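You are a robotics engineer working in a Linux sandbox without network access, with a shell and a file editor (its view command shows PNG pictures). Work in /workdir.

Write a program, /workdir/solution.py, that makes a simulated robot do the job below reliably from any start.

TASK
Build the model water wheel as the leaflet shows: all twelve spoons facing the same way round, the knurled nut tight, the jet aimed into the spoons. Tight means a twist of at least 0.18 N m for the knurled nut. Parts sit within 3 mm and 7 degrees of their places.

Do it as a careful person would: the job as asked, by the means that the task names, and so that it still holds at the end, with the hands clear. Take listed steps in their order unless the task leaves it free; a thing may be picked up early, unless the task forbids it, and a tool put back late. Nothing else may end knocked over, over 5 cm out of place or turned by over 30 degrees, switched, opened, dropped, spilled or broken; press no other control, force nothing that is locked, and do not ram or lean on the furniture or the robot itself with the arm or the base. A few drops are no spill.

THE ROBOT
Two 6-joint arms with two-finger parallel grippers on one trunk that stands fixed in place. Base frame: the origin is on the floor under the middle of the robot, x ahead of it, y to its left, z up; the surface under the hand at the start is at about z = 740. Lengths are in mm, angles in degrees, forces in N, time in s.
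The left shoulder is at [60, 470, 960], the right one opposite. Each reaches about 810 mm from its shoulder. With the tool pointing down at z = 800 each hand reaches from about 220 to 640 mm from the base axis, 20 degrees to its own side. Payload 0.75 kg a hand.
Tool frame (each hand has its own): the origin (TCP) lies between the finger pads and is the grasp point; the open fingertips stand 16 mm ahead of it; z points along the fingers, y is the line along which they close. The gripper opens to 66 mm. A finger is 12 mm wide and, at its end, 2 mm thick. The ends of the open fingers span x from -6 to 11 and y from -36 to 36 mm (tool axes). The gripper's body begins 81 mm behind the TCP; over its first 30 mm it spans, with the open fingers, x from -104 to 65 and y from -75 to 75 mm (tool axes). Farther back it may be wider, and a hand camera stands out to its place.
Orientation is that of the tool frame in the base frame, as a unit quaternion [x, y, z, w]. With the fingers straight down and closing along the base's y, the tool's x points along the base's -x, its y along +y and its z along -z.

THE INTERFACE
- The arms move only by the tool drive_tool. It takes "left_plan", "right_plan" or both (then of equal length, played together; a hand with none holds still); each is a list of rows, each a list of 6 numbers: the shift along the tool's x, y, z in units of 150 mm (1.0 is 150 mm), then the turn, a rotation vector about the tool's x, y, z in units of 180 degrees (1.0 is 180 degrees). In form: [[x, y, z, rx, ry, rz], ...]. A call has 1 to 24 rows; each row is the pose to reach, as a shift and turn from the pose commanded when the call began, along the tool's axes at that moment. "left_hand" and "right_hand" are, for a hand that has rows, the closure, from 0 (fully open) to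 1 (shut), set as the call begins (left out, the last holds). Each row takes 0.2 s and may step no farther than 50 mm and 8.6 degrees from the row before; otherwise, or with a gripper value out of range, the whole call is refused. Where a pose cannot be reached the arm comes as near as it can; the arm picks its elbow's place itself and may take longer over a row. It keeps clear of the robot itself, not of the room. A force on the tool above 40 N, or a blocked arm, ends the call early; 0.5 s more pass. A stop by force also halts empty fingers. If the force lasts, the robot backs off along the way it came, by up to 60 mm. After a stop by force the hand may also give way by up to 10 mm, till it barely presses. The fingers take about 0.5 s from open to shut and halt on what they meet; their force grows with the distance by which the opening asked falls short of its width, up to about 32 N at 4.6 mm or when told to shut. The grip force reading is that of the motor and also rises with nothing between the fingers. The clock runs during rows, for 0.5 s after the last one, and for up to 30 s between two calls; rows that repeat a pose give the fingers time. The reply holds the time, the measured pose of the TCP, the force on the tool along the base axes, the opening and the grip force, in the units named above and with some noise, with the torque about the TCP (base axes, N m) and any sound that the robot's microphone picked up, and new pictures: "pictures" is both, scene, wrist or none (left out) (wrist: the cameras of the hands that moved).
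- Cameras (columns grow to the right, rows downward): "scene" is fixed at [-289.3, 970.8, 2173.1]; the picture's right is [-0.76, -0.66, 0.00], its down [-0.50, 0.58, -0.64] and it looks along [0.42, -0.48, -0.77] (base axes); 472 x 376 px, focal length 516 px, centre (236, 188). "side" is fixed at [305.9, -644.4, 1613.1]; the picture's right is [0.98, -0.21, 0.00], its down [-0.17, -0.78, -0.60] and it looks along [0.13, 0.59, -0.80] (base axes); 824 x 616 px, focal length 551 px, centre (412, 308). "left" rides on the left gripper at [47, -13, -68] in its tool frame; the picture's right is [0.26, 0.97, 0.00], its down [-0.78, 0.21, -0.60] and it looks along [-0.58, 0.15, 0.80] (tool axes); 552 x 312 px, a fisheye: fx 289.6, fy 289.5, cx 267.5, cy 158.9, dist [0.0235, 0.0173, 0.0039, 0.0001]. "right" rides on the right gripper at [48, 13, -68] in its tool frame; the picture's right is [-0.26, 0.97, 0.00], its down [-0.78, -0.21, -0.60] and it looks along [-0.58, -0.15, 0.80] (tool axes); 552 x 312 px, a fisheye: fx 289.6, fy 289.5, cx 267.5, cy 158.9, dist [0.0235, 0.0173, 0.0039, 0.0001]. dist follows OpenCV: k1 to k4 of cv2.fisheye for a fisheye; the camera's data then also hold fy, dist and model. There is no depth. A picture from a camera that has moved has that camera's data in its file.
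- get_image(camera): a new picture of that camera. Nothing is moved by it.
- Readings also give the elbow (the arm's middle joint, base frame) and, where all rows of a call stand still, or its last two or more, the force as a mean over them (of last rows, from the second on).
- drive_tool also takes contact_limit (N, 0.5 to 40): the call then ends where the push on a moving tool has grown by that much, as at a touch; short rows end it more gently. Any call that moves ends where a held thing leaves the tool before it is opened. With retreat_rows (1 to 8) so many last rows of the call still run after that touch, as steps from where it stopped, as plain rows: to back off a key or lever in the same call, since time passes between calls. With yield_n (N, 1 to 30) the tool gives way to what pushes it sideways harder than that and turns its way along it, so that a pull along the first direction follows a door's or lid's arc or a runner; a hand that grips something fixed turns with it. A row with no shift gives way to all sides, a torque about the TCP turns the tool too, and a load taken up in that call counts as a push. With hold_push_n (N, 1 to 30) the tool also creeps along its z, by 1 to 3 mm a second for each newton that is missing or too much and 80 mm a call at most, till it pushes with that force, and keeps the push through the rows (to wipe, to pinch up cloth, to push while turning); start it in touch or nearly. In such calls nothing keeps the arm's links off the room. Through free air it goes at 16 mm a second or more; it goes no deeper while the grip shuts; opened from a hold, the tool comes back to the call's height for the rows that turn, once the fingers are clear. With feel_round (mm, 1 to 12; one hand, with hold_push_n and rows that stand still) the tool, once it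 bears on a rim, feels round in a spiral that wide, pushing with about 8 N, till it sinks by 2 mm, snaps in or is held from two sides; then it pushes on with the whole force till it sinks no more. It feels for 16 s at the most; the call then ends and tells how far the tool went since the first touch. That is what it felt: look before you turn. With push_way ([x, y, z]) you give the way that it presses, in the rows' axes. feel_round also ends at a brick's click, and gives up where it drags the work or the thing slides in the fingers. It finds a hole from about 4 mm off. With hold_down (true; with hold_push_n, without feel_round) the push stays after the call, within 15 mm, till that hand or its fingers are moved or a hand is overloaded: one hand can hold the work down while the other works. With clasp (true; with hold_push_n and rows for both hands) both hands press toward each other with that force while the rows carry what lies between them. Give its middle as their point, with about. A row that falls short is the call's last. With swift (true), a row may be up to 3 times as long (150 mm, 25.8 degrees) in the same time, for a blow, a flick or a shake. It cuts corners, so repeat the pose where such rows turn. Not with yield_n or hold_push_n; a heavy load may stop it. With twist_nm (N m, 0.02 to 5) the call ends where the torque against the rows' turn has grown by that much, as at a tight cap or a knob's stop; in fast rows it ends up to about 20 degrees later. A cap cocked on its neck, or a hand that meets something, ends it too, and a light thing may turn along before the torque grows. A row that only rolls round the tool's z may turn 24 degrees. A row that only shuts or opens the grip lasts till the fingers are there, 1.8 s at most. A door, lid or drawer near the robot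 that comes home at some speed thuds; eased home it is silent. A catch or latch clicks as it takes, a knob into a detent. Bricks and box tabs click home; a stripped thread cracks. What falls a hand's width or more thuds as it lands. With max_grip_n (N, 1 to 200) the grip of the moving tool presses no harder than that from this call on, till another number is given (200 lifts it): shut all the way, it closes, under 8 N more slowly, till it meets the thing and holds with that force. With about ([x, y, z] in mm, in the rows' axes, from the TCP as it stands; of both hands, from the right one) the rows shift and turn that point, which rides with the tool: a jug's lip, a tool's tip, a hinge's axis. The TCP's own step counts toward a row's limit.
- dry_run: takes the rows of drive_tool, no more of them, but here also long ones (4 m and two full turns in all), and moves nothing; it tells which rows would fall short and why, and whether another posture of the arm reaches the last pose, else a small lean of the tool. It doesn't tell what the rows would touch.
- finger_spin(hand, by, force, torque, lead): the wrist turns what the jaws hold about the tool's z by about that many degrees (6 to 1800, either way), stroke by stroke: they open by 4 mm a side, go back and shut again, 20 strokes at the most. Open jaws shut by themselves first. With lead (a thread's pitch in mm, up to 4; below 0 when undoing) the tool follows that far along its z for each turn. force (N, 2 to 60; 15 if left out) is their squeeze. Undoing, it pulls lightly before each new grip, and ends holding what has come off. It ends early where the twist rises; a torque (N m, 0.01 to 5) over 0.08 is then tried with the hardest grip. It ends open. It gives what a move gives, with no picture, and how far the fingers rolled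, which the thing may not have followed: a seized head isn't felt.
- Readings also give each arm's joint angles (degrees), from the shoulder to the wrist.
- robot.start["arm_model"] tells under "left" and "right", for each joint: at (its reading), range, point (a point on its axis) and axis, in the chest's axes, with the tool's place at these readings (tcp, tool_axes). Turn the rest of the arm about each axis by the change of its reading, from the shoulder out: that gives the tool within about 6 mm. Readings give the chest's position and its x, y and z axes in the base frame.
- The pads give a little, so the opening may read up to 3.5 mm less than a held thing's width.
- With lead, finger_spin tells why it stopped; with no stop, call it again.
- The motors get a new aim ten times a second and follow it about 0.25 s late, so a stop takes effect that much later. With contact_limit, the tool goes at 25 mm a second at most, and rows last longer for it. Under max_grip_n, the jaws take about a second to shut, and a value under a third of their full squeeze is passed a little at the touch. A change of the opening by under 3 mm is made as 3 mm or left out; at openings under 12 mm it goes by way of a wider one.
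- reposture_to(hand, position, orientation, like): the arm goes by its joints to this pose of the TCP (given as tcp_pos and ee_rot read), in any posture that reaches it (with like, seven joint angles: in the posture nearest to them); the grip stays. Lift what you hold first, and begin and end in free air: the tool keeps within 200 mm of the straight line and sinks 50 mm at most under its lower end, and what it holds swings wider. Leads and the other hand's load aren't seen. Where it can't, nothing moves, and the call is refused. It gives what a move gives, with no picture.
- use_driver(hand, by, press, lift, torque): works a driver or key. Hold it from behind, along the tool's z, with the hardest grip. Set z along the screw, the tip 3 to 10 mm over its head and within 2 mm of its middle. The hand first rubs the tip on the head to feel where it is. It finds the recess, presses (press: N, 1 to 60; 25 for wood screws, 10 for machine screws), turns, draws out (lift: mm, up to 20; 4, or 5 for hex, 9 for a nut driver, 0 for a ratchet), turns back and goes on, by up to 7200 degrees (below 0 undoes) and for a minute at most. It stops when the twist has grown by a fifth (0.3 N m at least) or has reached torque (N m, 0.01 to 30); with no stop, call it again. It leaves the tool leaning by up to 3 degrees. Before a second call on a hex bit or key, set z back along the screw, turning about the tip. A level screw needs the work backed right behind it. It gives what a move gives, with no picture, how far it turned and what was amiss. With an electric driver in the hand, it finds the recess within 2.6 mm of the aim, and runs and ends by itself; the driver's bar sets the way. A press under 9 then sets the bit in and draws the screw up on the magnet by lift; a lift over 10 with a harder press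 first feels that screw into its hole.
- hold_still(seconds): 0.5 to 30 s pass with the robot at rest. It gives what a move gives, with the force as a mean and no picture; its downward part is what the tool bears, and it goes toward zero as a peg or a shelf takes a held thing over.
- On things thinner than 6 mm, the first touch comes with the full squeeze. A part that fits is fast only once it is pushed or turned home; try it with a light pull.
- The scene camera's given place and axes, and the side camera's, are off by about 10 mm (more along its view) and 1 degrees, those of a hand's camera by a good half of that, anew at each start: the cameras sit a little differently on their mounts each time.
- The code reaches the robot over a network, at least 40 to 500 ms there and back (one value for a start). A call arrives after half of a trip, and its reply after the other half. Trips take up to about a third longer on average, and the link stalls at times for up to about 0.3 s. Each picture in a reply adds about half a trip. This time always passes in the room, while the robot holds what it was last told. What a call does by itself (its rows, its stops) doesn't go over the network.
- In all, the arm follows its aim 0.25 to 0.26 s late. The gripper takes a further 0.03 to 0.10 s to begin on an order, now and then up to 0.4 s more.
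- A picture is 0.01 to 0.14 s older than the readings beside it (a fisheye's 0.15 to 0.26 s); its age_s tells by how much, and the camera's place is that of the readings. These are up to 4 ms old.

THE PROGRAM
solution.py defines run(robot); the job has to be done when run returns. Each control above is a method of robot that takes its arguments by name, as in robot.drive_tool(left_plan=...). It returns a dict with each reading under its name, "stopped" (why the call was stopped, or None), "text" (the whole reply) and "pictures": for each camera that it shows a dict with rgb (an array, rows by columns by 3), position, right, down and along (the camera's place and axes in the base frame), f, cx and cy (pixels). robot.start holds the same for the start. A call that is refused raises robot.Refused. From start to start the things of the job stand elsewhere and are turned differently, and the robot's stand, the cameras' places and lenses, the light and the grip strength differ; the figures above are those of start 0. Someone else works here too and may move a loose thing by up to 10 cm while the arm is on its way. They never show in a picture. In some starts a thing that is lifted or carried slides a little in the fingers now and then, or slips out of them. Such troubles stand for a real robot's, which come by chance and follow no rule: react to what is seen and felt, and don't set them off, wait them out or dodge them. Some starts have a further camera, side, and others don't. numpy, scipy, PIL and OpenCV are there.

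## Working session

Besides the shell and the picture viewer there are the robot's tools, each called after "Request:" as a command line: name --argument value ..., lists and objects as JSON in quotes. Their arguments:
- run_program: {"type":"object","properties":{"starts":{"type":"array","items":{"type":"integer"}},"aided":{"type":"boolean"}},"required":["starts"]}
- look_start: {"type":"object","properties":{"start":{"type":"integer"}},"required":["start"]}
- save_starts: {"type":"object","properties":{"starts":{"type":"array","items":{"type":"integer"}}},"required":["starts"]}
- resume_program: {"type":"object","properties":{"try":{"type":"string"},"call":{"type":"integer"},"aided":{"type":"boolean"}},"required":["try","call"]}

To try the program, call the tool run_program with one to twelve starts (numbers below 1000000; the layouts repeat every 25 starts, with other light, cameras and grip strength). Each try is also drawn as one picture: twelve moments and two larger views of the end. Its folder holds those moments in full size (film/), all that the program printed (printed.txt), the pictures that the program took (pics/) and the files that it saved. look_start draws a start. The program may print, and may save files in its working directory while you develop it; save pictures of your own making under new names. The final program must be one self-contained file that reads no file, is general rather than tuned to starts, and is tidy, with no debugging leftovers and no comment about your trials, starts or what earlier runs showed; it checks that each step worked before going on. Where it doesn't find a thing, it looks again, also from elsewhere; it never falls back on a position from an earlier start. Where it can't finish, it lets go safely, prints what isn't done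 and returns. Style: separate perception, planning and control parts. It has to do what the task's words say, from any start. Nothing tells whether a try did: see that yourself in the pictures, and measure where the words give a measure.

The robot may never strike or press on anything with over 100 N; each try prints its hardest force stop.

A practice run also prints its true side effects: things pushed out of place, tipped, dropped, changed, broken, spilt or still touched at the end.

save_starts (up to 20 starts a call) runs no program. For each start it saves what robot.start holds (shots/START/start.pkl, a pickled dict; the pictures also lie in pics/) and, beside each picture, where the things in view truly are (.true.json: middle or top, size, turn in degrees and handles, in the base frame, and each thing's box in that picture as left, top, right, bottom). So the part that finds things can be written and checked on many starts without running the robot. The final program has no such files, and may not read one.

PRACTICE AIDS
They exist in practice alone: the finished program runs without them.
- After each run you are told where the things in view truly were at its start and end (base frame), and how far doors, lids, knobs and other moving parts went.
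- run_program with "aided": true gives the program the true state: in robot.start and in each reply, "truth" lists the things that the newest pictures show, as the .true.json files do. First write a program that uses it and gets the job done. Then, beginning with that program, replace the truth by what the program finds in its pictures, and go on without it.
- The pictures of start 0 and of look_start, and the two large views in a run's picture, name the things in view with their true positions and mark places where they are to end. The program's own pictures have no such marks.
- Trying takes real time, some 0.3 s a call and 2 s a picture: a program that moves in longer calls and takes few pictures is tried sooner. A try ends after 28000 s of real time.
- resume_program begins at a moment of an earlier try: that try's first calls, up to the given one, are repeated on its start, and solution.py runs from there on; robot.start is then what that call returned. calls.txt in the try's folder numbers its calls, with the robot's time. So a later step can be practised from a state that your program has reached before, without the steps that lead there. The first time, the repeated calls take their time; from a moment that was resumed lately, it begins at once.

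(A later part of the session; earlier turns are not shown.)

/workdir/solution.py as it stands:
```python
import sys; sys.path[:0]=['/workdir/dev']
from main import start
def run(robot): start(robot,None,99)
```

```bash
cd /workdir && cat src/60_space.py src/62_grips.py src/64_plan.py
```

```text
# ----------------------------------------------------------------------------------------------------------------
# Planning: free space and routes
# ----------------------------------------------------------------------------------------------------------------

TRAVEL = np.array([9.0, 9.0, 7.0, 3.5, 4.0, 1.6])
ROUTE_ROOM = 12.0


def hand_points(gap):
    return np.r_[finger_points(gap), PALM.points]


def hand_things(tool, gap):
    return [Thing(PALM, tool)] + [Thing(FINGER, tool @ pose) for pose in finger_poses(gap)]


def travel(a, b):
    """About how far (mm) the hand goes between two sets of joint angles."""
    return np.linalg.norm((b - a) * TRAVEL, axis=-1)


def plan_route(scene, arm, goal, things):
    """Joint angles, from one to the next of which the arm can go straight, ending at the goal; None if there are none."""
    points, start = arm.points(), arm.joints

    def room(path):
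        return scene.room(apply_each([arm.calibration.tool(joints) for joints in path], points), things).min(1)

    ends = np.minimum(room([start, goal]) - 1.5, ROUTE_ROOM)

    def free(a, b):
        path = np.linspace(a, b, int(travel(a, b) / 14) + 2)
        needed = np.minimum(ends[0] + 0.1 * travel(start, path), ends[1] + 0.1 * travel(goal, path))
        return all((room(path[k::4]) >= np.minimum(needed[k::4], ROUTE_ROOM)).all() for k in range(min(4, len(path))))

    def escapes(joints):
        pose, back = arm.calibration.tool(joints), unit((SHOULDERS[arm.side] - arm.calibration.tool(joints)[:3, 3]) * [1, 1, 0])
        poses = [shift(UP * up + back * inward) @ pose for up, inward in ((50, 0), (50, 50), (110, 30), (110, 110), (0, 90))]
        poses += [shift(UP * 60) @ pose @ shift(0, 0, -60), pose @ shift(0, 0, -70)]
        return [joints] + [via for via in arm.calibration.rough_joints(poses) if joint_room(via) > 0 and free(joints, via)]

    if free(start, goal):
        return [goal]
    firsts, lasts = escapes(start), escapes(goal)
    pairs = sorted(itertools.product(firsts, lasts), key=lambda p: travel(start, p[0]) + travel(*p) + travel(p[1], goal))
    for first, last in pairs[1:]:
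        if free(first, last):
            return [first, last, goal]
    for swing, reach in itertools.product((0, -20, 20), ((-5, 95), (-30, 115), (10, 65))):
        for first, last in pairs[::3]:
            middle = (first + last) / 2
            middle[:3] = middle[0] + swing * INWARD[arm.side], *reach
            if free(first, middle) and free(middle, last):
                return [first, middle, last, goal]
    return None


def sight_line(calibration):
    """The direction (in the tool's frame) of the middle of what the camera sees beside the fingers."""
    return unit([-0.38, -0.1 * calibration.eye[1, 3] / 13, 0.92])


def viewpoint(calibration, point, height, lean, roll, veer=0.0):
    """The tool's pose from which its camera, so high above a point, looks at it."""
    turn = pointing(bearing_of(calibration.side, point) + veer, lean, roll)
    sight = turn[:3, :3] @ sight_line(calibration)
    return shift(point + sight * height / min(sight[2], -0.4)) @ turn @ shift(-calibration.eye[:3, 3])


def viewpoints(scene, arm, point, height, count, things):
    """Free poses, one after the other, from which the camera sees a point from different sides."""
    calibration = arm.calibration
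    poses = np.array([viewpoint(calibration, point, height, lean, roll, veer) for lean, roll, veer in itertools.product(
        (-15, 0, 15, 30, 45), (-165, -120, -80, -40, 0, 40, 80, 120, 165), (-40, 0, 40))])
    joints = calibration.rough_joints(poses)
    sights = unit((poses @ calibration.eye)[:, :3, 3] - point)
    costs = np.where((joint_room(joints) > 5) & (sights[:, 2] > 0.65), 3 * (1 - sights[:, 2]), np.inf)
    found, before = [], arm.joints
    while len(found) < count and np.isfinite(costs).any():
        best = np.argmin(costs + np.nan_to_num(travel(before, joints)) / 500)
        costs[best] = np.inf
        if scene.room(apply(poses[best], arm.points()), things).min() > ROUTE_ROOM:
            found.append(poses[best])
            before = joints[best]
            costs += 2 * np.exp(-np.square(sights - sights[best]).sum(1) / 0.25)
    return found


def survey_poses(calibration):
    """Poses from which the camera sees its half of the table twice over, with the wrist turned every way."""
    side = calibration.side
    stops = [(-14, 300, -12, 0), (-10, 470, 0, 0), (0, 620, 15, 10), (25, 630, 10, -20), (48, 660, 18, 0), (30, 470, -10, 15),
             (40, 320, -15, -10), (57, 500, 10, 85), (42, 480, 20, 95), (26, 400, 0, 90), (10, 420, 10, 80),
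             (-8, 290, 12, 160), (-2, 450, 30, 165), (14, 570, 35, 165), (30, 400, 25, 165), (48, 580, 35, 160),
             (38, 560, 15, -100), (6, 440, 10, -90)]
    return [viewpoint(calibration, apply(shift(SHOULDERS[side] * [1, 1, 0]) @ rz(INWARD[side] * bearing), [reach, 0, TABLE]),
                      250, lean, INWARD[side] * roll) for bearing, reach, lean, roll in stops]
# ----------------------------------------------------------------------------------------------------------------
# Planning: grips and seats
# ----------------------------------------------------------------------------------------------------------------

PINCH = np.array([3.6, 0.0, 15.15])

# pose is that of the tool in the part's frame; gap is how far the fingers open to come and to go.
Grip = namedtuple('Grip', 'pose width gap cost')

# Where room is tight, the hand may come tilted or to one side of its grip: the part gives way as the fingers shut.
STRAIGHT = np.eye(4)
ASKEW = [turn_about(PINCH - 2 * UP, rx(tilt)) @ shift(0, aside, 0)
         for tilt, aside in itertools.product((0, -15, 15, -30, 30), (0, -1.5, 1.5, -3, 3))]

# A part goes down into its seat from so high (entry) above one of the poses, which are in the frame of the base.
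Seat = namedtuple('Seat', 'base poses entry')


def opening_for(width):
    return float(np.clip(width + 9, 14, FULL_GAP))


def pinches(frame, width, leans, depths, cost=0.0):
    """Grips that close along the frame's y, with the fingertips so deep beyond its origin."""
    return [Grip(frame @ ry(lean) @ rz(roll) @ shift(UP * depth - PINCH), width, opening_for(width),
                 cost + (wrap(lean, 180) / 60) ** 2 + 0.2 * (max(depths) - depth))
            for lean, roll, depth in itertools.product(leans, (0, 180), depths)]


def round_pinches(height, width, leans, depths, step=20, cost=0.0):
    return [grip for yaw in range(0, 360, step)
            for grip in pinches(shift(0, 0, height) @ rz(yaw) @ rx(180), width, leans, depths, cost)]


# Grips to turn the nut, to turn the hub by its sleeve, and to draw the stand by its axle; each in that thing's frame.
NUT_GRIPS = pinches(rx(180), 44.8, range(0, 41, 10), (1.5,))
SLEEVE_GRIPS = pinches(shift(0, 0, 44) @ rx(180), 23.6, range(0, 41, 10), (3.0,))
AXLE_GRIPS = round_pinches(55, 11.8, (15, 30), (3.0,))


def spoon_grips():
    grips, leans = [], range(-45, 46, 15)
    for x in (4, 9, 14, 20, 26, 32, 37):
        cost = ((x - 26) / 35) ** 2
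        for turn in (90, 270):
            grips += pinches(shift(x, 0, 0) @ rx(turn), STEM_HEIGHT, leans, (2.5, 0.5), cost)
        for turn in (0, 180):
            grips += pinches(shift(x, 0, 0) @ rx(turn), 12 if x == 4 else STEM_WIDTH, leans, (2.5, -2.0), cost)
    return grips


def nozzle_grips():
    return (pinches(shift(0, 0, 16) @ rx(180), 25, range(0, 360, 10), (5.0, -3.0))
            + pinches(shift(0, 0, 6.4) @ rx(90), 44.8, range(0, 360, 20), (3.0,), 0.5)
            + [grip for yaw in (0, 90) for grip in pinches(shift(0, 0, -10) @ rz(yaw), 18.1, range(-100, 101, 20), (2.0,), 0.5)])


def approach_points(gap):
    """Points of the hand, and of the way of its fingertips as it comes."""
    tips = FINGER_RINGS[0] - UP * np.arange(5, 36, 5)[:, None, None]
    return np.concatenate([hand_points(gap)] + [apply(pose, tips[:, :4].reshape(-1, 3)) for pose in finger_poses(gap)])


@cache
def grips_of(shape):
    """The grips of a shape in which the hand meets it with the fingertips alone."""
    upright, any_way = range(0, 61, 15), range(0, 181, 15)
    grips = {WASHER: lambda: round_pinches(0, 40, any_way, (2.0, 0.0)),
             NUT: lambda: round_pinches(0, 44.8, any_way, (3.0, 0.5)),
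             PULLEY: lambda: round_pinches(0, 54, any_way, (5.0,)),
             COVER: lambda: round_pinches(10, 47.6, upright, (2.5, 0.0)),
             HUB: lambda: round_pinches(60, 16.5, upright, (4.0,), 90) + round_pinches(44, 23.6, upright, (3.0,), cost=1.0),
             SPOON: spoon_grips, NOZZLE: nozzle_grips}[shape]()
    return [grip for grip in grips if shape.distances(apply(grip.pose, approach_points(grip.gap))).min() > 2
            and shape.distances(apply(grip.pose, finger_points(grip.width))).min() > -0.7]


@cache
def seat_of(shape):
    def level(height, step, flips=(0, 180)):
        return np.array([shift(0, 0, height) @ rz(yaw) @ rx(flip) for yaw in range(0, 360, step) for flip in flips])

    slots = [rz(360 / SLOTS * k) @ shift(ROOT_RADIUS, 0, SLOT_FLOOR + STEM_HEIGHT / 2) for k in range(SLOTS)]
    return {WASHER: Seat(STAND, level(BOSS_TOP + WASHER_HEIGHT / 2, 15), AXLE_TOP - BOSS_TOP),
            HUB: Seat(STAND, level(BOSS_TOP + WASHER_HEIGHT, 15, [0]), AXLE_TOP - BOSS_TOP - WASHER_HEIGHT),
            SPOON: Seat(HUB, np.array(slots), DRUM_TOP - SLOT_FLOOR),
            COVER: Seat(HUB, level(DRUM_TOP, 15, [0]), HUB_TOP - DRUM_TOP),
            NUT: Seat(HUB, level(THREAD_START + NUT_HEIGHT / 2, 15), HUB_TOP - THREAD_START),
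            PULLEY: Seat(HUB, level(THREAD_TOP + PULLEY_HEIGHT / 2, 90), HUB_TOP - THREAD_TOP),
            NOZZLE: Seat(STAND, np.array([shift(*SOCKET, SOCKET_TOP) @ rz(-90)]), PEG_LENGTH)}[shape]


def root_cost(grip):
    """How far a grip of a spoon is from one that leaves the root free, and in the camera's sight."""
    tip, along = apply(grip.pose, PINCH), grip.pose[:3, 2]
    if not (19 < tip[0] < 41 and tip[2] < 4.5 and along[2] < -0.6):
        return np.inf
    return ((tip[0] - 26) / 7) ** 2 + 0.5 * max(tip[2] + 1, 0) + 10 * max(along[0] + 0.15, 0) + 12 * (grip.pose[0, 0] > 0)
# ----------------------------------------------------------------------------------------------------------------
# Planning: which hand takes a part how, and passes it on where
# ----------------------------------------------------------------------------------------------------------------

OTHER = {LEFT: RIGHT, RIGHT: LEFT}
STAND_OFF, LIFT, HOVER = 30.0, 30.0, 14.0
PASS_COST, SHORTLIST = 4.0, 24
LEAST_ROOM, TIGHT_ROOM = 1.8, 0.3
MOST_DRAW = 42.0

# Where hands may meet: the cost, x and y from the axle, and the height over the table.
MEETING_PLACES = ((0, -90, 170, 90), (0.3, -90, 170, 130), (0.6, -130, 110, 130), (1, -120, -150, 130), (1.5, -130, 0, 170))
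ALL_TURNS = np.array([nudge(np.r_[0, 0, 0, turn])
                      for turn in Rotation.random(1500, np.random.default_rng(0)).as_rotvec(degrees=True)])

# A hand and its grip; meeting is the pose at which it gets the part from the other hand.
Hold = namedtuple('Hold', 'side grip meeting askew', defaults=(None, STRAIGHT))
Way = namedtuple('Way', 'cost holds')
Stroke = namedtuple('Stroke', 'cost side grip headings')


def backed(tool, times=1):
    return tool @ shift(0, 0, -times * STAND_OFF)


def arrival(part, hold):
    """The pose of the tool at which the fingers shut on a part."""
    return part.pose @ hold.grip.pose @ hold.askew


def reach_costs(calibration, *poses):
    """The cost of postures; each of the sets of poses has to be within reach."""
    joints = [calibration.rough_joints(some) for some in poses]
    room = np.min([joint_room(some) for some in joints], 0)
    elbow, twist = np.nan_to_num(joints[0][..., 2]), np.nan_to_num(joints[0][..., 3])
    costs = 3 * np.exp(-np.maximum(room, 0) / 7) + 2 * np.exp((LEAST_JOINTS[2] - elbow) / 25) + (twist / 90) ** 2
    return np.where(room > 2, costs, np.inf)


def squeeze_costs(room, least=LEAST_ROOM):
    return np.where(room > least, 4 * np.exp((least - np.maximum(room, least)) / 1.5), np.inf)


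@cache
def swept_points(width, gap):
    return np.r_[approach_points(gap), finger_points(width)].astype(np.float32)


# Where room is tight, the sloping backs of the fingers may rub by so much, for each of the swept points.
RUB = np.clip(abs(swept_points(0, 0)[:, 1]) - 1.4, 0, 2.5) * (swept_points(0, 0)[:, 2] > 0)


def grip_points(grips):
    """For each grip, the points (in the part's frame) that the hand takes up as it comes and shuts."""
    return np.array([apply(grip.pose, swept_points(grip.width, grip.gap)) for grip in grips], np.float32)


@cache
def askew_grips(shape):
    """For each way of coming askew, the grips of a shape as the hand then comes, with what that costs."""
    found = []
    for askew in ASKEW:
        grips = [grip._replace(pose=grip.pose @ askew) for grip in grips_of(shape)]
        room = shape.distances(grip_points([grip._replace(width=grip.gap) for grip in grips])).min(1)
        extras = squeeze_costs(room, TIGHT_ROOM) + np.linalg.norm(step_of(askew)[3:]) / 20
        found.append([grip._replace(cost=grip.cost + extra) for grip, extra in zip(grips, extras)])
    return found


def shortlist(costs, count=SHORTLIST):
    return [k for k in np.argsort(costs)[:count] if np.isfinite(costs[k])]


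def cheapest(ways):
    return sorted(ways, key=lambda way: way.cost)


def pair_costs(grip, others):
    """How hard it is for two hands to have a part at once, the one by this grip and the other by each of those."""
    costs = np.full(len(others), np.inf)
    apart = [k for k, other in enumerate(others) if angle_between(grip.pose[:3, 2], other.pose[:3, 2]) > 55]
    if apart:
        hand = hand_things(grip.pose, grip.gap) + hand_things(grip.pose, grip.width)[1:]
        costs[apart] = squeeze_costs(distances_to(hand, grip_points([others[k] for k in apart])).min(1), 2.0)
    return costs


def joined(heads, tails):
    """For each way of one hold, the best of the tails to which it can pass the part."""
    found = []
    for side in OTHER:
        own = [way for way in heads if way.holds[0].side == side]
        fitting = [way for way in tails if way.holds[0].side != side][:SHORTLIST]
        if own and fitting:
            costs = np.array([tail.cost + pair_costs(tail.holds[0].grip, [way.holds[0].grip for way in own]) for tail in fitting])
            found += [Way(way.cost + PASS_COST + costs[best, k], way.holds + fitting[best].holds)
                      for k, (way, best) in enumerate(zip(own, costs.argmin(0))) if np.isfinite(costs[best, k])]
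    return cheapest(found)


class Planner:
    """Finds the ways by which parts get from where they are into their seats."""

    def __init__(self, scene, calibrations):
        self.scene, self.calibrations = scene, calibrations

    def room_costs(self, poses, grips, things, least=LEAST_ROOM, rub=0.0):
        """For the hand with each grip on the part at each pose. It may come close to what is under it."""
        if not len(grips):
            return np.zeros(0)
        room = self.scene.room(apply_each(poses, grip_points(grips)) + 1.3 * UP, things)
        return squeeze_costs((room + rub).min(1), least)

    def pick_costs(self, side, part, grips, tight=False):
        tools = part.pose @ np.array([grip.pose for grip in grips])
        costs = reach_costs(self.calibrations[side], tools, backed(tools), shift(0, 0, LIFT) @ tools)
        costs += [grip.cost for grip in grips] + 2 * (1 + tools[:, 2, 2]) + 12 * tight * abs(tools[:, 2, 1])
        costs[tools[:, 2, 2] > -0.4] = np.inf
        some = np.flatnonzero(np.isfinite(costs))
        costs[some] += self.room_costs(part.pose, [grips[k] for k in some], self.scene.without(part),
                                       *((TIGHT_ROOM, RUB) if tight else ()))
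        return costs

    def picks(self, part, sides, tight):
        """The ways of one hold by which a part can be taken from where it lies, with good room or tight."""
        grips, ways = grips_of(part.shape), []
        for side in sides:
            costs = np.array([self.pick_costs(side, part, some, True) for some in askew_grips(part.shape)]
                             if tight else [self.pick_costs(side, part, grips)])
            ways += [Way(cost, (Hold(side, grip, askew=ASKEW[k]),))
                     for grip, cost, k in zip(grips, costs.min(0), costs.argmin(0)) if np.isfinite(cost)]
        return cheapest(ways)

    def in_turn(self, parts):
        """Some loose parts, the easiest to take first, and those last on which another lies."""
        def cost(part):
            above = apply(part.pose, part.shape.outline) + np.multiply.outer([4, 9, 16, 25], UP)[:, None]
            covered = distances_to([other for other in parts if other is not part], above).min() < 0.5
            return min([way.cost for way in self.picks(part, OTHER, False)], default=50) + 100 * covered
        return sorted(parts, key=cost)

    def goal_costs(self, side, shape, grips, goals):
        """For each goal and grip, the cost of the arm's postures while it seats the part."""
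        tools = goals[:, None] @ np.array([grip.pose for grip in grips])
        hovering = shift(0, 0, seat_of(shape).entry + HOVER) @ tools
        costs = reach_costs(self.calibrations[side], tools, hovering, backed(tools))
        costs[tools[..., 2, 2] > -0.45] = np.inf
        camera_low = np.maximum(-tools[..., 2, 0], 0)
        costs += [root_cost(grip) for grip in grips] if shape is SPOON else 8 * camera_low
        some = np.isfinite(costs)
        costs[some] += np.maximum(0, 12 - self.scene.off_leaflet(apply_each(tools[some], PALM.corners)).min(-1))
        return costs

    def nearest_goal(self, side, joints, shape, grip, goals):
        """The number of the goal that suits a grip, and the arm's present joints, best."""
        lengths = travel(joints, self.calibrations[side].rough_joints(goals @ grip.pose))
        return np.argmin(self.goal_costs(side, shape, [grip], goals)[:, 0] + np.nan_to_num(lengths) / 250)

    def seated(self, ways, shape, goals, things, least=LEAST_ROOM):
        """Those of some ways of one hold that can end in a seat (taken or not), with that added to their costs."""
        found, things = [], [thing for thing in things if thing not in self.scene.seated(shape)]
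        for side in OTHER:
            own = [way for way in ways if way.holds[0].side == side]
            if own:
                costs = self.goal_costs(side, shape, [way.holds[0].grip for way in own], goals)
                best, costs = costs.argmin(0), costs.min(0)
                some = np.flatnonzero(np.isfinite(costs))
                costs[some] += self.room_costs(goals[best[some]], [own[k].holds[0].grip for k in some], things, least)
                found += [Way(way.cost + cost, way.holds) for way, cost in zip(own, costs) if np.isfinite(cost)]
        return cheapest(found)

    def meeting(self, shape, grips, things):
        """The cost of the best pose of a part at which the hands can have it by these grips (by side), and the pose."""
        stand = self.scene.all(STAND)[0]
        middle = np.mean([apply(grip.pose, PINCH) for grip in grips.values()], 0)
        points = np.concatenate([apply(grip.pose, hand_points(grip.gap)) for grip in grips.values()] + [shape.outline])
        best = (np.inf, None)
        for extra, x, y, height in MEETING_PLACES:
            if extra < best[0] - 1:
                place = shift(max(stand.place[0] + x, 340), stand.place[1] + y, TABLE + height)
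                poses = place @ ALL_TURNS @ shift(-middle)
                costs = extra + sum(reach_costs(self.calibrations[side], poses @ grip.pose, poses @ backed(grip.pose, 2))
                                    for side, grip in grips.items())
                some = np.array(shortlist(costs, 16), int)
                for k in some[self.scene.room(apply_each(poses[some], points), things).min(1) > ROUTE_ROOM][:1]:
                    best = min(best, (costs[k], poses[k]), key=lambda item: item[0])
        return best

    def met(self, way, shape, things):
        """The way with a place for each of its passes."""
        cost, holds = way.cost, way.holds[:1]
        for giver, taker in zip(way.holds, way.holds[1:]):
            extra, pose = self.meeting(shape, {giver.side: giver.grip, taker.side: taker.grip}, things)
            cost, holds = cost + 0.5 * extra, holds + (taker._replace(meeting=pose),)
        return Way(cost, holds)

    def way(self, shape, firsts, goals, things, least=LEAST_ROOM):
        """The best way from one of the first holds to one of the goals, with up to two passes; or None."""
        found, tails = self.seated(firsts, shape, goals, things, least)[:1], None
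        spare = [Way(grip.cost, (Hold(side, grip),)) for side in OTHER for grip in grips_of(shape)]
        for passes in (1, 2):
            if not firsts or found and found[0].cost < firsts[0].cost + passes * (PASS_COST + 2):
                break
            tails = self.seated(spare, shape, goals, things) if tails is None else joined(spare, tails)
            met = (self.met(way, shape, things) for way in joined(firsts, tails)[:SHORTLIST])
            found = cheapest(found + list(itertools.islice((way for way in met if np.isfinite(way.cost)), 3)))
        return found[0] if found else None

    def way_from_table(self, part, goals, sides=tuple(OTHER)):
        things = self.scene.without(part)
        ways = (self.way(part.shape, self.picks(part, sides, tight), goals, things) for tight in (False, True))
        return next(filter(None, ways), None)

    def way_from_hand(self, side, shape, grip, goals):
        return self.way(shape, [Way(0.0, (Hold(side, grip),))], goals, self.scene.things, least=-1.0)

    def stroke(self, side, grips, frame, things, most):
        """The grip, and the headings from first to last, of a long clockwise turn of a frame about its z; or None."""
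        step, calibration = 5, self.calibrations[side]
        headings = np.arange(720, 0, -step)
        turns = frame @ np.array([rz(angle) for angle in headings[:360 // step]])
        found = []
        for grip in grips:
            joints = calibration.rough_joints(turns @ grip.pose)
            costs = reach_costs(calibration, turns @ grip.pose, turns @ backed(grip.pose))
            free = (joint_room(joints) > 6) & (abs(joints - np.roll(joints, 1, 0)).max(1) < 3 * step)
            free[free] = self.scene.room(apply_each(turns[free] @ grip.pose, hand_points(grip.gap)), things).min(1) > 9
            costs[~free] = np.inf
            for count in range(7, most // step + 2, 6):
                means = np.lib.stride_tricks.sliding_window_view(np.tile(costs, 2), count).mean(1)[:len(turns)]
                first = means.argmin()
                found.append(Stroke(means[first] + grip.cost - count * step / 30, side, grip, headings[first:first + count]))
        return min((stroke for stroke in found if np.isfinite(stroke.cost)), key=lambda stroke: stroke.cost, default=None)

    def wheel_turn(self, hold, slots, free):
        """By how many slots the wheel should be turned (anticlockwise), for a hold to get at its free slots."""
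        costs = self.goal_costs(hold.side, SPOON, [hold.grip], slots)[:, 0]
        handy = costs < costs.min() + 1.2
        if handy[free].any():
            return 0
        return max(range(-SLOTS // 2, SLOTS // 2), key=lambda count: (handy & np.roll(free, count)).sum() - abs(count) / 9)

    def steadyings(self, side):
        """The best grips by which a hand can keep the wheel from turning, each with its cost and its spoon."""
        grips = pinches(shift(32, 0, 0) @ rx(180), STEM_WIDTH, (-45, -55), (1.0,))
        found = []
        for spoon in self.scene.seated(SPOON):
            tools = spoon.pose @ np.array([grip.pose for grip in grips])
            costs = (reach_costs(self.calibrations[side], tools, backed(tools))
                     + self.room_costs(spoon.pose, grips, self.scene.without(spoon)))
            found += [(cost, spoon, grip) for cost, grip in zip(costs, grips) if np.isfinite(cost)]
        return sorted(found, key=lambda item: item[0])[:12]

    def tightening(self, nut):
        """The best stroke to turn the nut, with the spoon and the grip by which the other hand holds; or None."""
        found = []
        for side in OTHER:
            for cost, spoon, grip in self.steadyings(OTHER[side]):
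                holder = hand_things(spoon.pose @ grip.pose, grip.gap)
                stroke = self.stroke(side, NUT_GRIPS, shift(nut.place), holder, 120)
                found += [(stroke.cost + 0.4 * cost, stroke, spoon, grip)] if stroke else []
        return min(found, key=lambda item: item[0])[1:] if found else None

    def stand_shift(self, stand, home):
        """The shift of the stand, not far from its home, after which a hand will get at the socket; None if none helps."""
        ways = [Way(0.0, (Hold(side, grip),)) for side in OTHER for grip in grips_of(NOZZLE)]

        def cost(move):
            pose = shift(move) @ stand.pose
            wheel = Thing(WHEEL, pose @ seat_of(HUB).poses[0])
            found = self.seated(ways, NOZZLE, pose @ seat_of(NOZZLE).poses, [stand.at(pose), wheel], TIGHT_ROOM)
            return found[0].cost if found else np.inf

        moves = [home + apply(rz(veer), [-MOST_DRAW, 0, 0]) - stand.place for veer in range(-20, 21, 10)]
        moves = [move for move in moves if np.linalg.norm(move) < MOST_DRAW + 5
                 and distances_to(self.scene.without(stand), apply(stand.pose, STAND.outline) + move).min() > 2]
        best = min(moves, key=cost, default=None)
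        return best if moves and cost(np.zeros(3)) > cost(best) + 3 else None

    def resting_pose(self, side, load, points):
        """A pose of the tool at which its load lies low on a free, flat spot; or None. The points are those of both."""
        disc = np.concatenate([np.c_[circle(share * (load.shape.radius + 20)), np.zeros(24)] for share in (0, 0.4, 0.7, 1)])
        spots = np.mgrid[250:620:20, -560:560:20, TABLE:TABLE + MAT + 1:MAT].reshape(3, -1).T
        room = self.scene.room(spots[:, None] + disc + 6 * UP, self.scene.things)
        spots = spots[(abs(room - 6) < 2).all(1)]
        turns = ALL_TURNS[ALL_TURNS[:, 2, 2] < -0.4] @ shift(-load.centre)
        lows = apply_each(turns, points)[..., 2].min(1)
        handy = SHOULDERS[side] + [380, 100 * INWARD[side], 0]
        for spot in sorted(spots, key=lambda point: np.linalg.norm((point - handy)[:2]))[:40]:
            poses = np.array([shift(spot - low * UP) for low in lows]) @ turns
            for k in shortlist(reach_costs(self.calibrations[side], poses, backed(poses)) - lows / 2, 8):
                if self.scene.room(apply(poses[k], points) + 4 * UP, self.scene.things).min() > 2:
                    return poses[k]
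        return None
```

```bash
cd /workdir && cat src/50_find.py
```

```text
# ----------------------------------------------------------------------------------------------------------------
# Perception: finding things
# ----------------------------------------------------------------------------------------------------------------

GOOD_MERIT, FAIR_MERIT = 0.8, 0.66
HOME_SD = np.array([1.5, 1, 1, 1.5, 1.5, 1.5])


def ramp(values, low, high):
    return np.clip((values - low) / (high - low), 0, 1)


def glare(colours):
    return 0.6 * ramp(colours[..., 0], 0.35, 0.55)


def brass(colours):
    return np.maximum(ramp(colours[..., 2], 0.02, 0.16) * ramp(colours[..., 1], 0.55, 0.35), glare(colours))


def copper(colours):
    return np.maximum(ramp(colours[..., 1], 0.15, 0.4) * ramp(colours[..., 2], -0.3, -0.15), 0.7 * glare(colours))


def red_paint(colours):
    return ramp(colours[..., 1], 0.35, 0.7) * ramp(colours[..., 2], 0.0, -0.15)


def dark_wood(colours):
    return ramp(colours[..., 1], 0.0, 0.15) * ramp(colours[..., 1], 0.7, 0.5) * ramp(colours[..., 2], 0.05, -0.05)


def pale_wood(colours):
    return (ramp(colours[..., 1], -0.02, -0.12) * ramp(colours[..., 1], -0.45, -0.35) * ramp(colours[..., 0], -0.45, -0.15)
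            * ramp(colours[..., 2], -0.3, -0.22) * ramp(colours[..., 2], 0.08, 0.0))


def turned(poses, step, span=360):
    return [rz(yaw) @ pose for pose in poses for yaw in range(0, span, step)]


def leaning(angle):
    return [rz(yaw) @ rx(angle) @ rz(-yaw) for yaw in range(0, 360, 45)]


# How a shape is told: its colour, the heights of its middle, the ways it may lie, and the turns that look alike.
Looks = namedtuple('Looks', 'tint heights rests twins')
RING_RESTS = [rx(0), *leaning(25), *turned([rx(90)], 20, 180)]
LOOKS = {
    HUB: Looks(dark_wood, (19, 31), turned([rx(0)], 5, 30), turned([rx(0)], 30, 90)),
    COVER: Looks(red_paint, (6, 16), [rx(0), *leaning(15)], [rx(0), turn_about(8 * UP, rx(180))]),
    WASHER: Looks(copper, (8, 13, 18, 25), RING_RESTS, [rx(0)]),
    NOZZLE: Looks(copper, (18, 29, 40, 51), turned([rx(90), rx(-90), *[ry(a) for a in range(0, 360, 30)]], 20),
                  [turn_about(15 * UP, turn) for turn in (rx(90), rx(-90), *turned([rx(0), rx(180)], 90))]),
    PULLEY: Looks(pale_wood, (18, 23, 28, 35), RING_RESTS, turned([rx(0)], 22, 80)),
    SPOON: Looks(brass, (7, 13, 19, 25, 31), turned([rx(-90), rx(0), rx(180)], 10), [rx(a) for a in (0, 90, 180, 270)]),
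    NUT: Looks(brass, (12, 17, 22, 29), RING_RESTS, [rx(0)])}


class Chart:
    """Views laid on a level plane and averaged: their colours, a tint, and their edges as doubled angles."""

    def __init__(self, views, z, bounds, cell, tint=None):
        (x0, y0), (x1, y1) = bounds
        self.points = np.moveaxis(np.mgrid[x0:x1:cell, y0:y1:cell, z:z + 1][..., 0], 0, -1).astype(np.float32)
        self.cell = cell
        sums = np.zeros(self.points.shape[:2] + (7,), np.float32)
        for view in views:
            reach = 1.5 * (view.place[2] - z)
            first, last = (np.maximum((view.place[:2] + r - bounds[0]) / cell, 0).astype(int) for r in (-reach, reach))
            window = slice(first[0], last[0]), slice(first[1], last[1])
            points = self.points[window]
            if min(points.shape[:2]) < 5:
                continue
            pixels = view.pixels(points)
            weight = cv2.erode(sample(view.free, pixels, cv2.INTER_NEAREST), np.ones((5, 5)))
            if weight.any():
                weight = weight * np.square(np.square(unit(points - view.place)[..., 2]))
                colours = view.colours(sample(cv2.GaussianBlur(view.rgb, (0, 0), 0.45 * cell), pixels))
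                gx, gy = (cv2.Sobel(colours, -1, 1 - a, a, scale=1 / 8) for a in (1, 0))
                edges = np.dstack([dot(gx, gx) - dot(gy, gy), 2 * dot(gx, gy)])
                edges /= np.hypot(edges[..., :1], edges[..., 1:]) + 0.05 ** 2
                sums[window] += np.dstack([colours, edges, tint(colours) if tint else 0 * weight, np.ones_like(weight)]) * weight[..., None]
        self.seen = sums[..., 6] > 0.1
        self.colours = sums[..., :3] / (sums[..., 6:] + 1e-6)
        self.layers = cv2.split(sums[..., 3:6] / (sums[..., 6:] + 0.1))


def stencil(shape, pose, cell, half):
    """What a shape looks like from above, to go with the layers of a chart."""
    ids, across = shape.edges(apply(inverse(pose), 2000 * UP))
    outline, (ax, ay, _) = apply(pose, shape.points[ids]), (across @ pose[:3, :3].T).T
    kernels = []
    for points, values in ((outline, ax * ax - ay * ay), (outline, 2 * ax * ay), (apply(pose, shape.skin), 0.6)):
        kernel = np.zeros((2 * half + 1,) * 2, np.float32)
        np.add.at(kernel, tuple(np.round(points[:, :2] / cell).astype(int).T + half), values)
        kernels.append(cv2.GaussianBlur(kernel, (3, 3), 0.6) / len(points))
    return kernels


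def proposals(charts, shape, rests, count, apart):
    """The best places for a shape in any of these orientations; no two are both near and turned alike."""
    found, cell, (rows, cols) = [], charts[0].cell, charts[0].seen.shape
    half = int(shape.radius / cell) + 2
    size = [fft.next_fast_len(max(length, half + 1) + half, True) for length in (rows, cols)]
    spectra = fft.rfft2([chart.layers for chart in charts], size)
    for rest in rests:
        centred = rest @ shift(-shape.centre)
        product = spectra * fft.rfft2(stencil(shape, centred, cell, half), size).conj()
        scores = np.roll(fft.irfft2(product.sum(1), size), half, (1, 2))[:, :rows, :cols]
        best = scores.max(0)
        peaks = np.argwhere(best == cv2.dilate(best, np.ones((int(2 * apart / cell) + 1,) * 2)))
        for x, y in peaks[np.argsort(-best[tuple(peaks.T)])[:count]]:
            found.append((best[x, y], Thing(shape, shift(charts[scores[:, x, y].argmax()].points[x, y]) @ centred)))
    kept = []
    for score, thing in sorted(found, key=lambda item: -item[0]):
        if not any(np.linalg.norm((thing.centre - other.centre)[:2]) < apart and alike(thing, other) for _, other in kept):
            kept.append((score, thing))
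            if len(kept) == count:
                break
    return kept


def alike(a, b):
    """Whether two things of one shape are turned much the same way."""
    return all(angle_between(a.pose[:3, axis], b.pose[:3, axis]) < 35 for axis in ((0, 2) if a.shape is NOZZLE else (0,)))


def best_views(views, point, count):
    """Those views that show a point best."""
    around = point + 20 * np.array([[1, 0, 0], [-1, 0, 0], [0, 1, 0], [0, -1, 0], [0, 0, 0]])
    merits = [view.shows(view.pixels(around)).mean() ** 2 * (view.place - point)[2] / np.square(view.place - point).sum()
              for view in views]
    return [views[k] for k in np.argsort(merits)[::-1][:count] if merits[k] > 0]


def edge_support(views, thing, others, slack):
    return np.concatenate([[0.0]] + [support(view, trace, slack) for view, trace in trace_all(views, thing, others, 300)])


def edge_share(views, thing, others=(), slack=1.0):
    """How much of a thing's edges the views bear out."""
    values = edge_support(views, thing, others, slack)
    return values.sum() / (len(values) + 10)


def tint_share(views, thing, others=()):
    """How much of a thing has the right colour in the views."""
    points, values = apply(thing.pose, thing.shape.outline), [[0.0]]
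    for view in views:
        pixels = view.pixels(points + 0.1 * (thing.centre - points))
        seen = view.shows(pixels) & unhidden(view, thing, points, [*others, *thing.pieces()])
        values.append(LOOKS[thing.shape].tint(view.colours(sample(view.rgb, pixels)[None]))[0, seen])
    return np.concatenate(values).mean()


def merit(views, thing, others=(), slack=1.0):
    tint = tint_share(views, thing, others) if thing.shape in LOOKS else 0.7
    return edge_share(views, thing, others, slack) + 0.4 * tint


def overlap(thing, others):
    """How much of a thing lies in the space that other parts take."""
    parts = [other for other in others if other.shape in LOOKS]
    return (distances_to(parts, apply(thing.pose, thing.shape.inner)) < 1.0).mean()


def unrest(thing, others):
    """What speaks against a loose thing's pose: it hangs in the air, is sunk in, or is a spoon on its bowl's rim."""
    points = apply(thing.pose, thing.shape.skin)
    gap = min(points[:, 2].min() - TABLE, distances_to(others, points).min())
    return 0.025 * np.clip(max(gap - 3, -gap - 1.5), 0, 8) + 0.04 * (thing.shape is SPOON and thing.pose[2, 1] > 0.8)


def find_landmark(views, shape, bounds):
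    """The rack, the tray or the stand, flat on the table."""
    chart = Chart(views, TABLE + (19 if shape is STAND else MAT), np.array(bounds), 4.0)
    found = []
    for _, guess in proposals([chart], shape, turned([rx(0)], 3, 180), 3, 20):
        near = best_views(views, guess.centre, 8)
        for yaw in (0, 90, 180, 270):
            pose = shift(*guess.centre[:2], TABLE) @ rz(heading(guess.pose[:2, 0]) + yaw)
            thing = align(near, Thing(shape, pose), FLAT_SD, (7, 5, 3), pivot=pose, most=250)
            found.append((edge_share(near, thing, slack=2.0), thing))
    return max(found, key=lambda item: item[0])[1]


def find_leaflet(views, rack, tray):
    """The leaflet, which leans behind the gap between the mats."""
    guess = Thing(LEAFLET, shift(195, 0, 0) @ shift((rack.place + tray.place) / 2))
    near = [view for y in (-200, 0, 200) for view in best_views(views, guess.place + [0, y, 20], 4)]
    moves = level_moves(guess.place, range(-36, 37, 6), range(-72, 73, 6), range(-12, 13, 2))
    pose = moves[edge_scores(near, guess, moves).argmax()] @ guess.pose
    return align(near, guess.at(pose), FLAT_SD, (5, 3, 2), pivot=pose)


def settle(views, guess, others):
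    """The best fit near a guess, among the ways of lying that look alike from above."""
    near, sd = best_views(views, guess.centre, 6), np.array([8, 8, 8, 15, 15, 15])
    tries = [align(near[:4], guess.at(guess.pose @ twin), sd, (6, 4, 2.4), most=120) for twin in LOOKS[guess.shape].twins]
    tries = sorted(tries, key=lambda thing: 0.5 * unrest(thing, others) - merit(near[:4], thing, slack=1.5))[:2]
    tries = [align(near, thing, sd, (2.4, 1.5, 1.2), others, most=200) for thing in tries]
    for thing in tries:
        thing.merit = merit(near, thing, others) - unrest(thing, others)
    return best_of(tries)


def best_of(things):
    return max(things, key=lambda thing: thing.merit)


def at_home(views, shape, scene, bounds):
    """Fits for things of a shape at the free places, within bounds, where the kit keeps them."""
    fits = []
    for guess in [Thing(shape, mat.pose @ pose) for mat in scene.things for pose in HOMES.get((shape, mat.shape), ())]:
        if (np.clip(guess.centre[:2], *bounds) == guess.centre[:2]).all() and overlap(guess, scene.things) < 0.3:
            near = best_views(views, guess.centre, 6)
            fits.append(align(near, guess, HOME_SD, (2.4, 1.5, 1.2), scene.things, most=200))
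            fits[-1].merit = merit(near, fits[-1], scene.things)
    return fits


def windows(views, shape, scene, known, bounds, raised):
    """Parts of the table that have the colour of a shape and are not taken by a known thing; the likeliest first."""
    looks = LOOKS[shape]
    charts = [Chart(views, TABLE + raised + looks.heights[end], bounds, 4.0, looks.tint) for end in (0, -1)]
    tint = np.maximum(*(chart.layers[2] for chart in charts)) * (scene.off_leaflet(charts[0].points) > -15)
    for thing in known:
        if thing.shape in LOOKS and not (raised and thing.shape in (HUB, COVER)):
            cells = np.round((apply(thing.pose, thing.shape.outline)[:, 1::-1] - bounds[0, ::-1]) / 4).astype(np.int32)
            cv2.fillConvexPoly(tint, cv2.convexHull(cells), 0)
    size = int(min(shape.radius, 50) / 5) | 1
    tint = cv2.blur(tint, (size, size))
    labels, _ = ndimage.label(cv2.dilate(np.uint8(tint > 0.22), np.ones((size, size))))
    margin = np.array([[-0.8], [0.8]]) * shape.radius
    return [bounds[0] + 4 * np.array([[x.start, y.start], [x.stop, y.stop]]) + margin
            for x, y in sorted(ndimage.find_objects(labels), key=lambda box: -tint[box].max())]


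def find(views, shape, scene, count=1, bounds=None, raised=0.0):
    """Up to so many things of a shape that the scene does not have yet. They may lie raised above the table."""
    looks, known, found = LOOKS[shape], scene.things, []
    bounds = scene.bounds if bounds is None else np.clip(bounds, *scene.bounds)
    fits = at_home(views, shape, scene, bounds)
    while len(found) < count:
        wanted, guesses, tried = count - len(found), [], 0
        for window in windows(views, shape, scene, known + found, bounds, raised)[:wanted + 4]:
            charts = [Chart(views, TABLE + raised + height, window, 2.0, looks.tint) for height in looks.heights]
            guesses += proposals(charts, shape, looks.rests, 2 * wanted + 8, 12)
        for _, guess in sorted(guesses, key=lambda item: -item[0]):
            good = [thing for thing in fits if thing.merit > GOOD_MERIT + 0.03]
            if tried < 2 * wanted + 8 and overlap(guess, known + found + good) < 0.3:
                fits.append(settle(views, guess, known + found))
                tried += 1
        for thing in sorted(fits, key=lambda fit: -fit.merit):
            if thing.merit > FAIR_MERIT and len(found) < count and overlap(thing, known + found) < 0.15:
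                found.append(thing)
        if len(found) == count - wanted:
            break
        fits = []
    return found
```

```bash
cd /workdir; cat dev/lg.sh; cat dev/go.sh
```

```text
#!/bin/bash
# usage: lg.sh run start from to
awk -v a=$3 -v b=$4 '$1>=a && $1<=b' /workdir/runs/$1_start$2/log.txt | sed -E 's/ [0-9.]+s$//; s/  +/ /g; s/\[ /[/' | cut -c1-${5:-170}
#!/bin/bash
# go.sh [resume ck] [upto]
printf "import sys; sys.path[:0]=['/workdir/dev']\nfrom main import start\ndef run(robot): start(robot,%s,%s)\n" "$([ -n "$1" ] && echo "'$1'" || echo None)" "${2:-99}" > /workdir/solution.py
```

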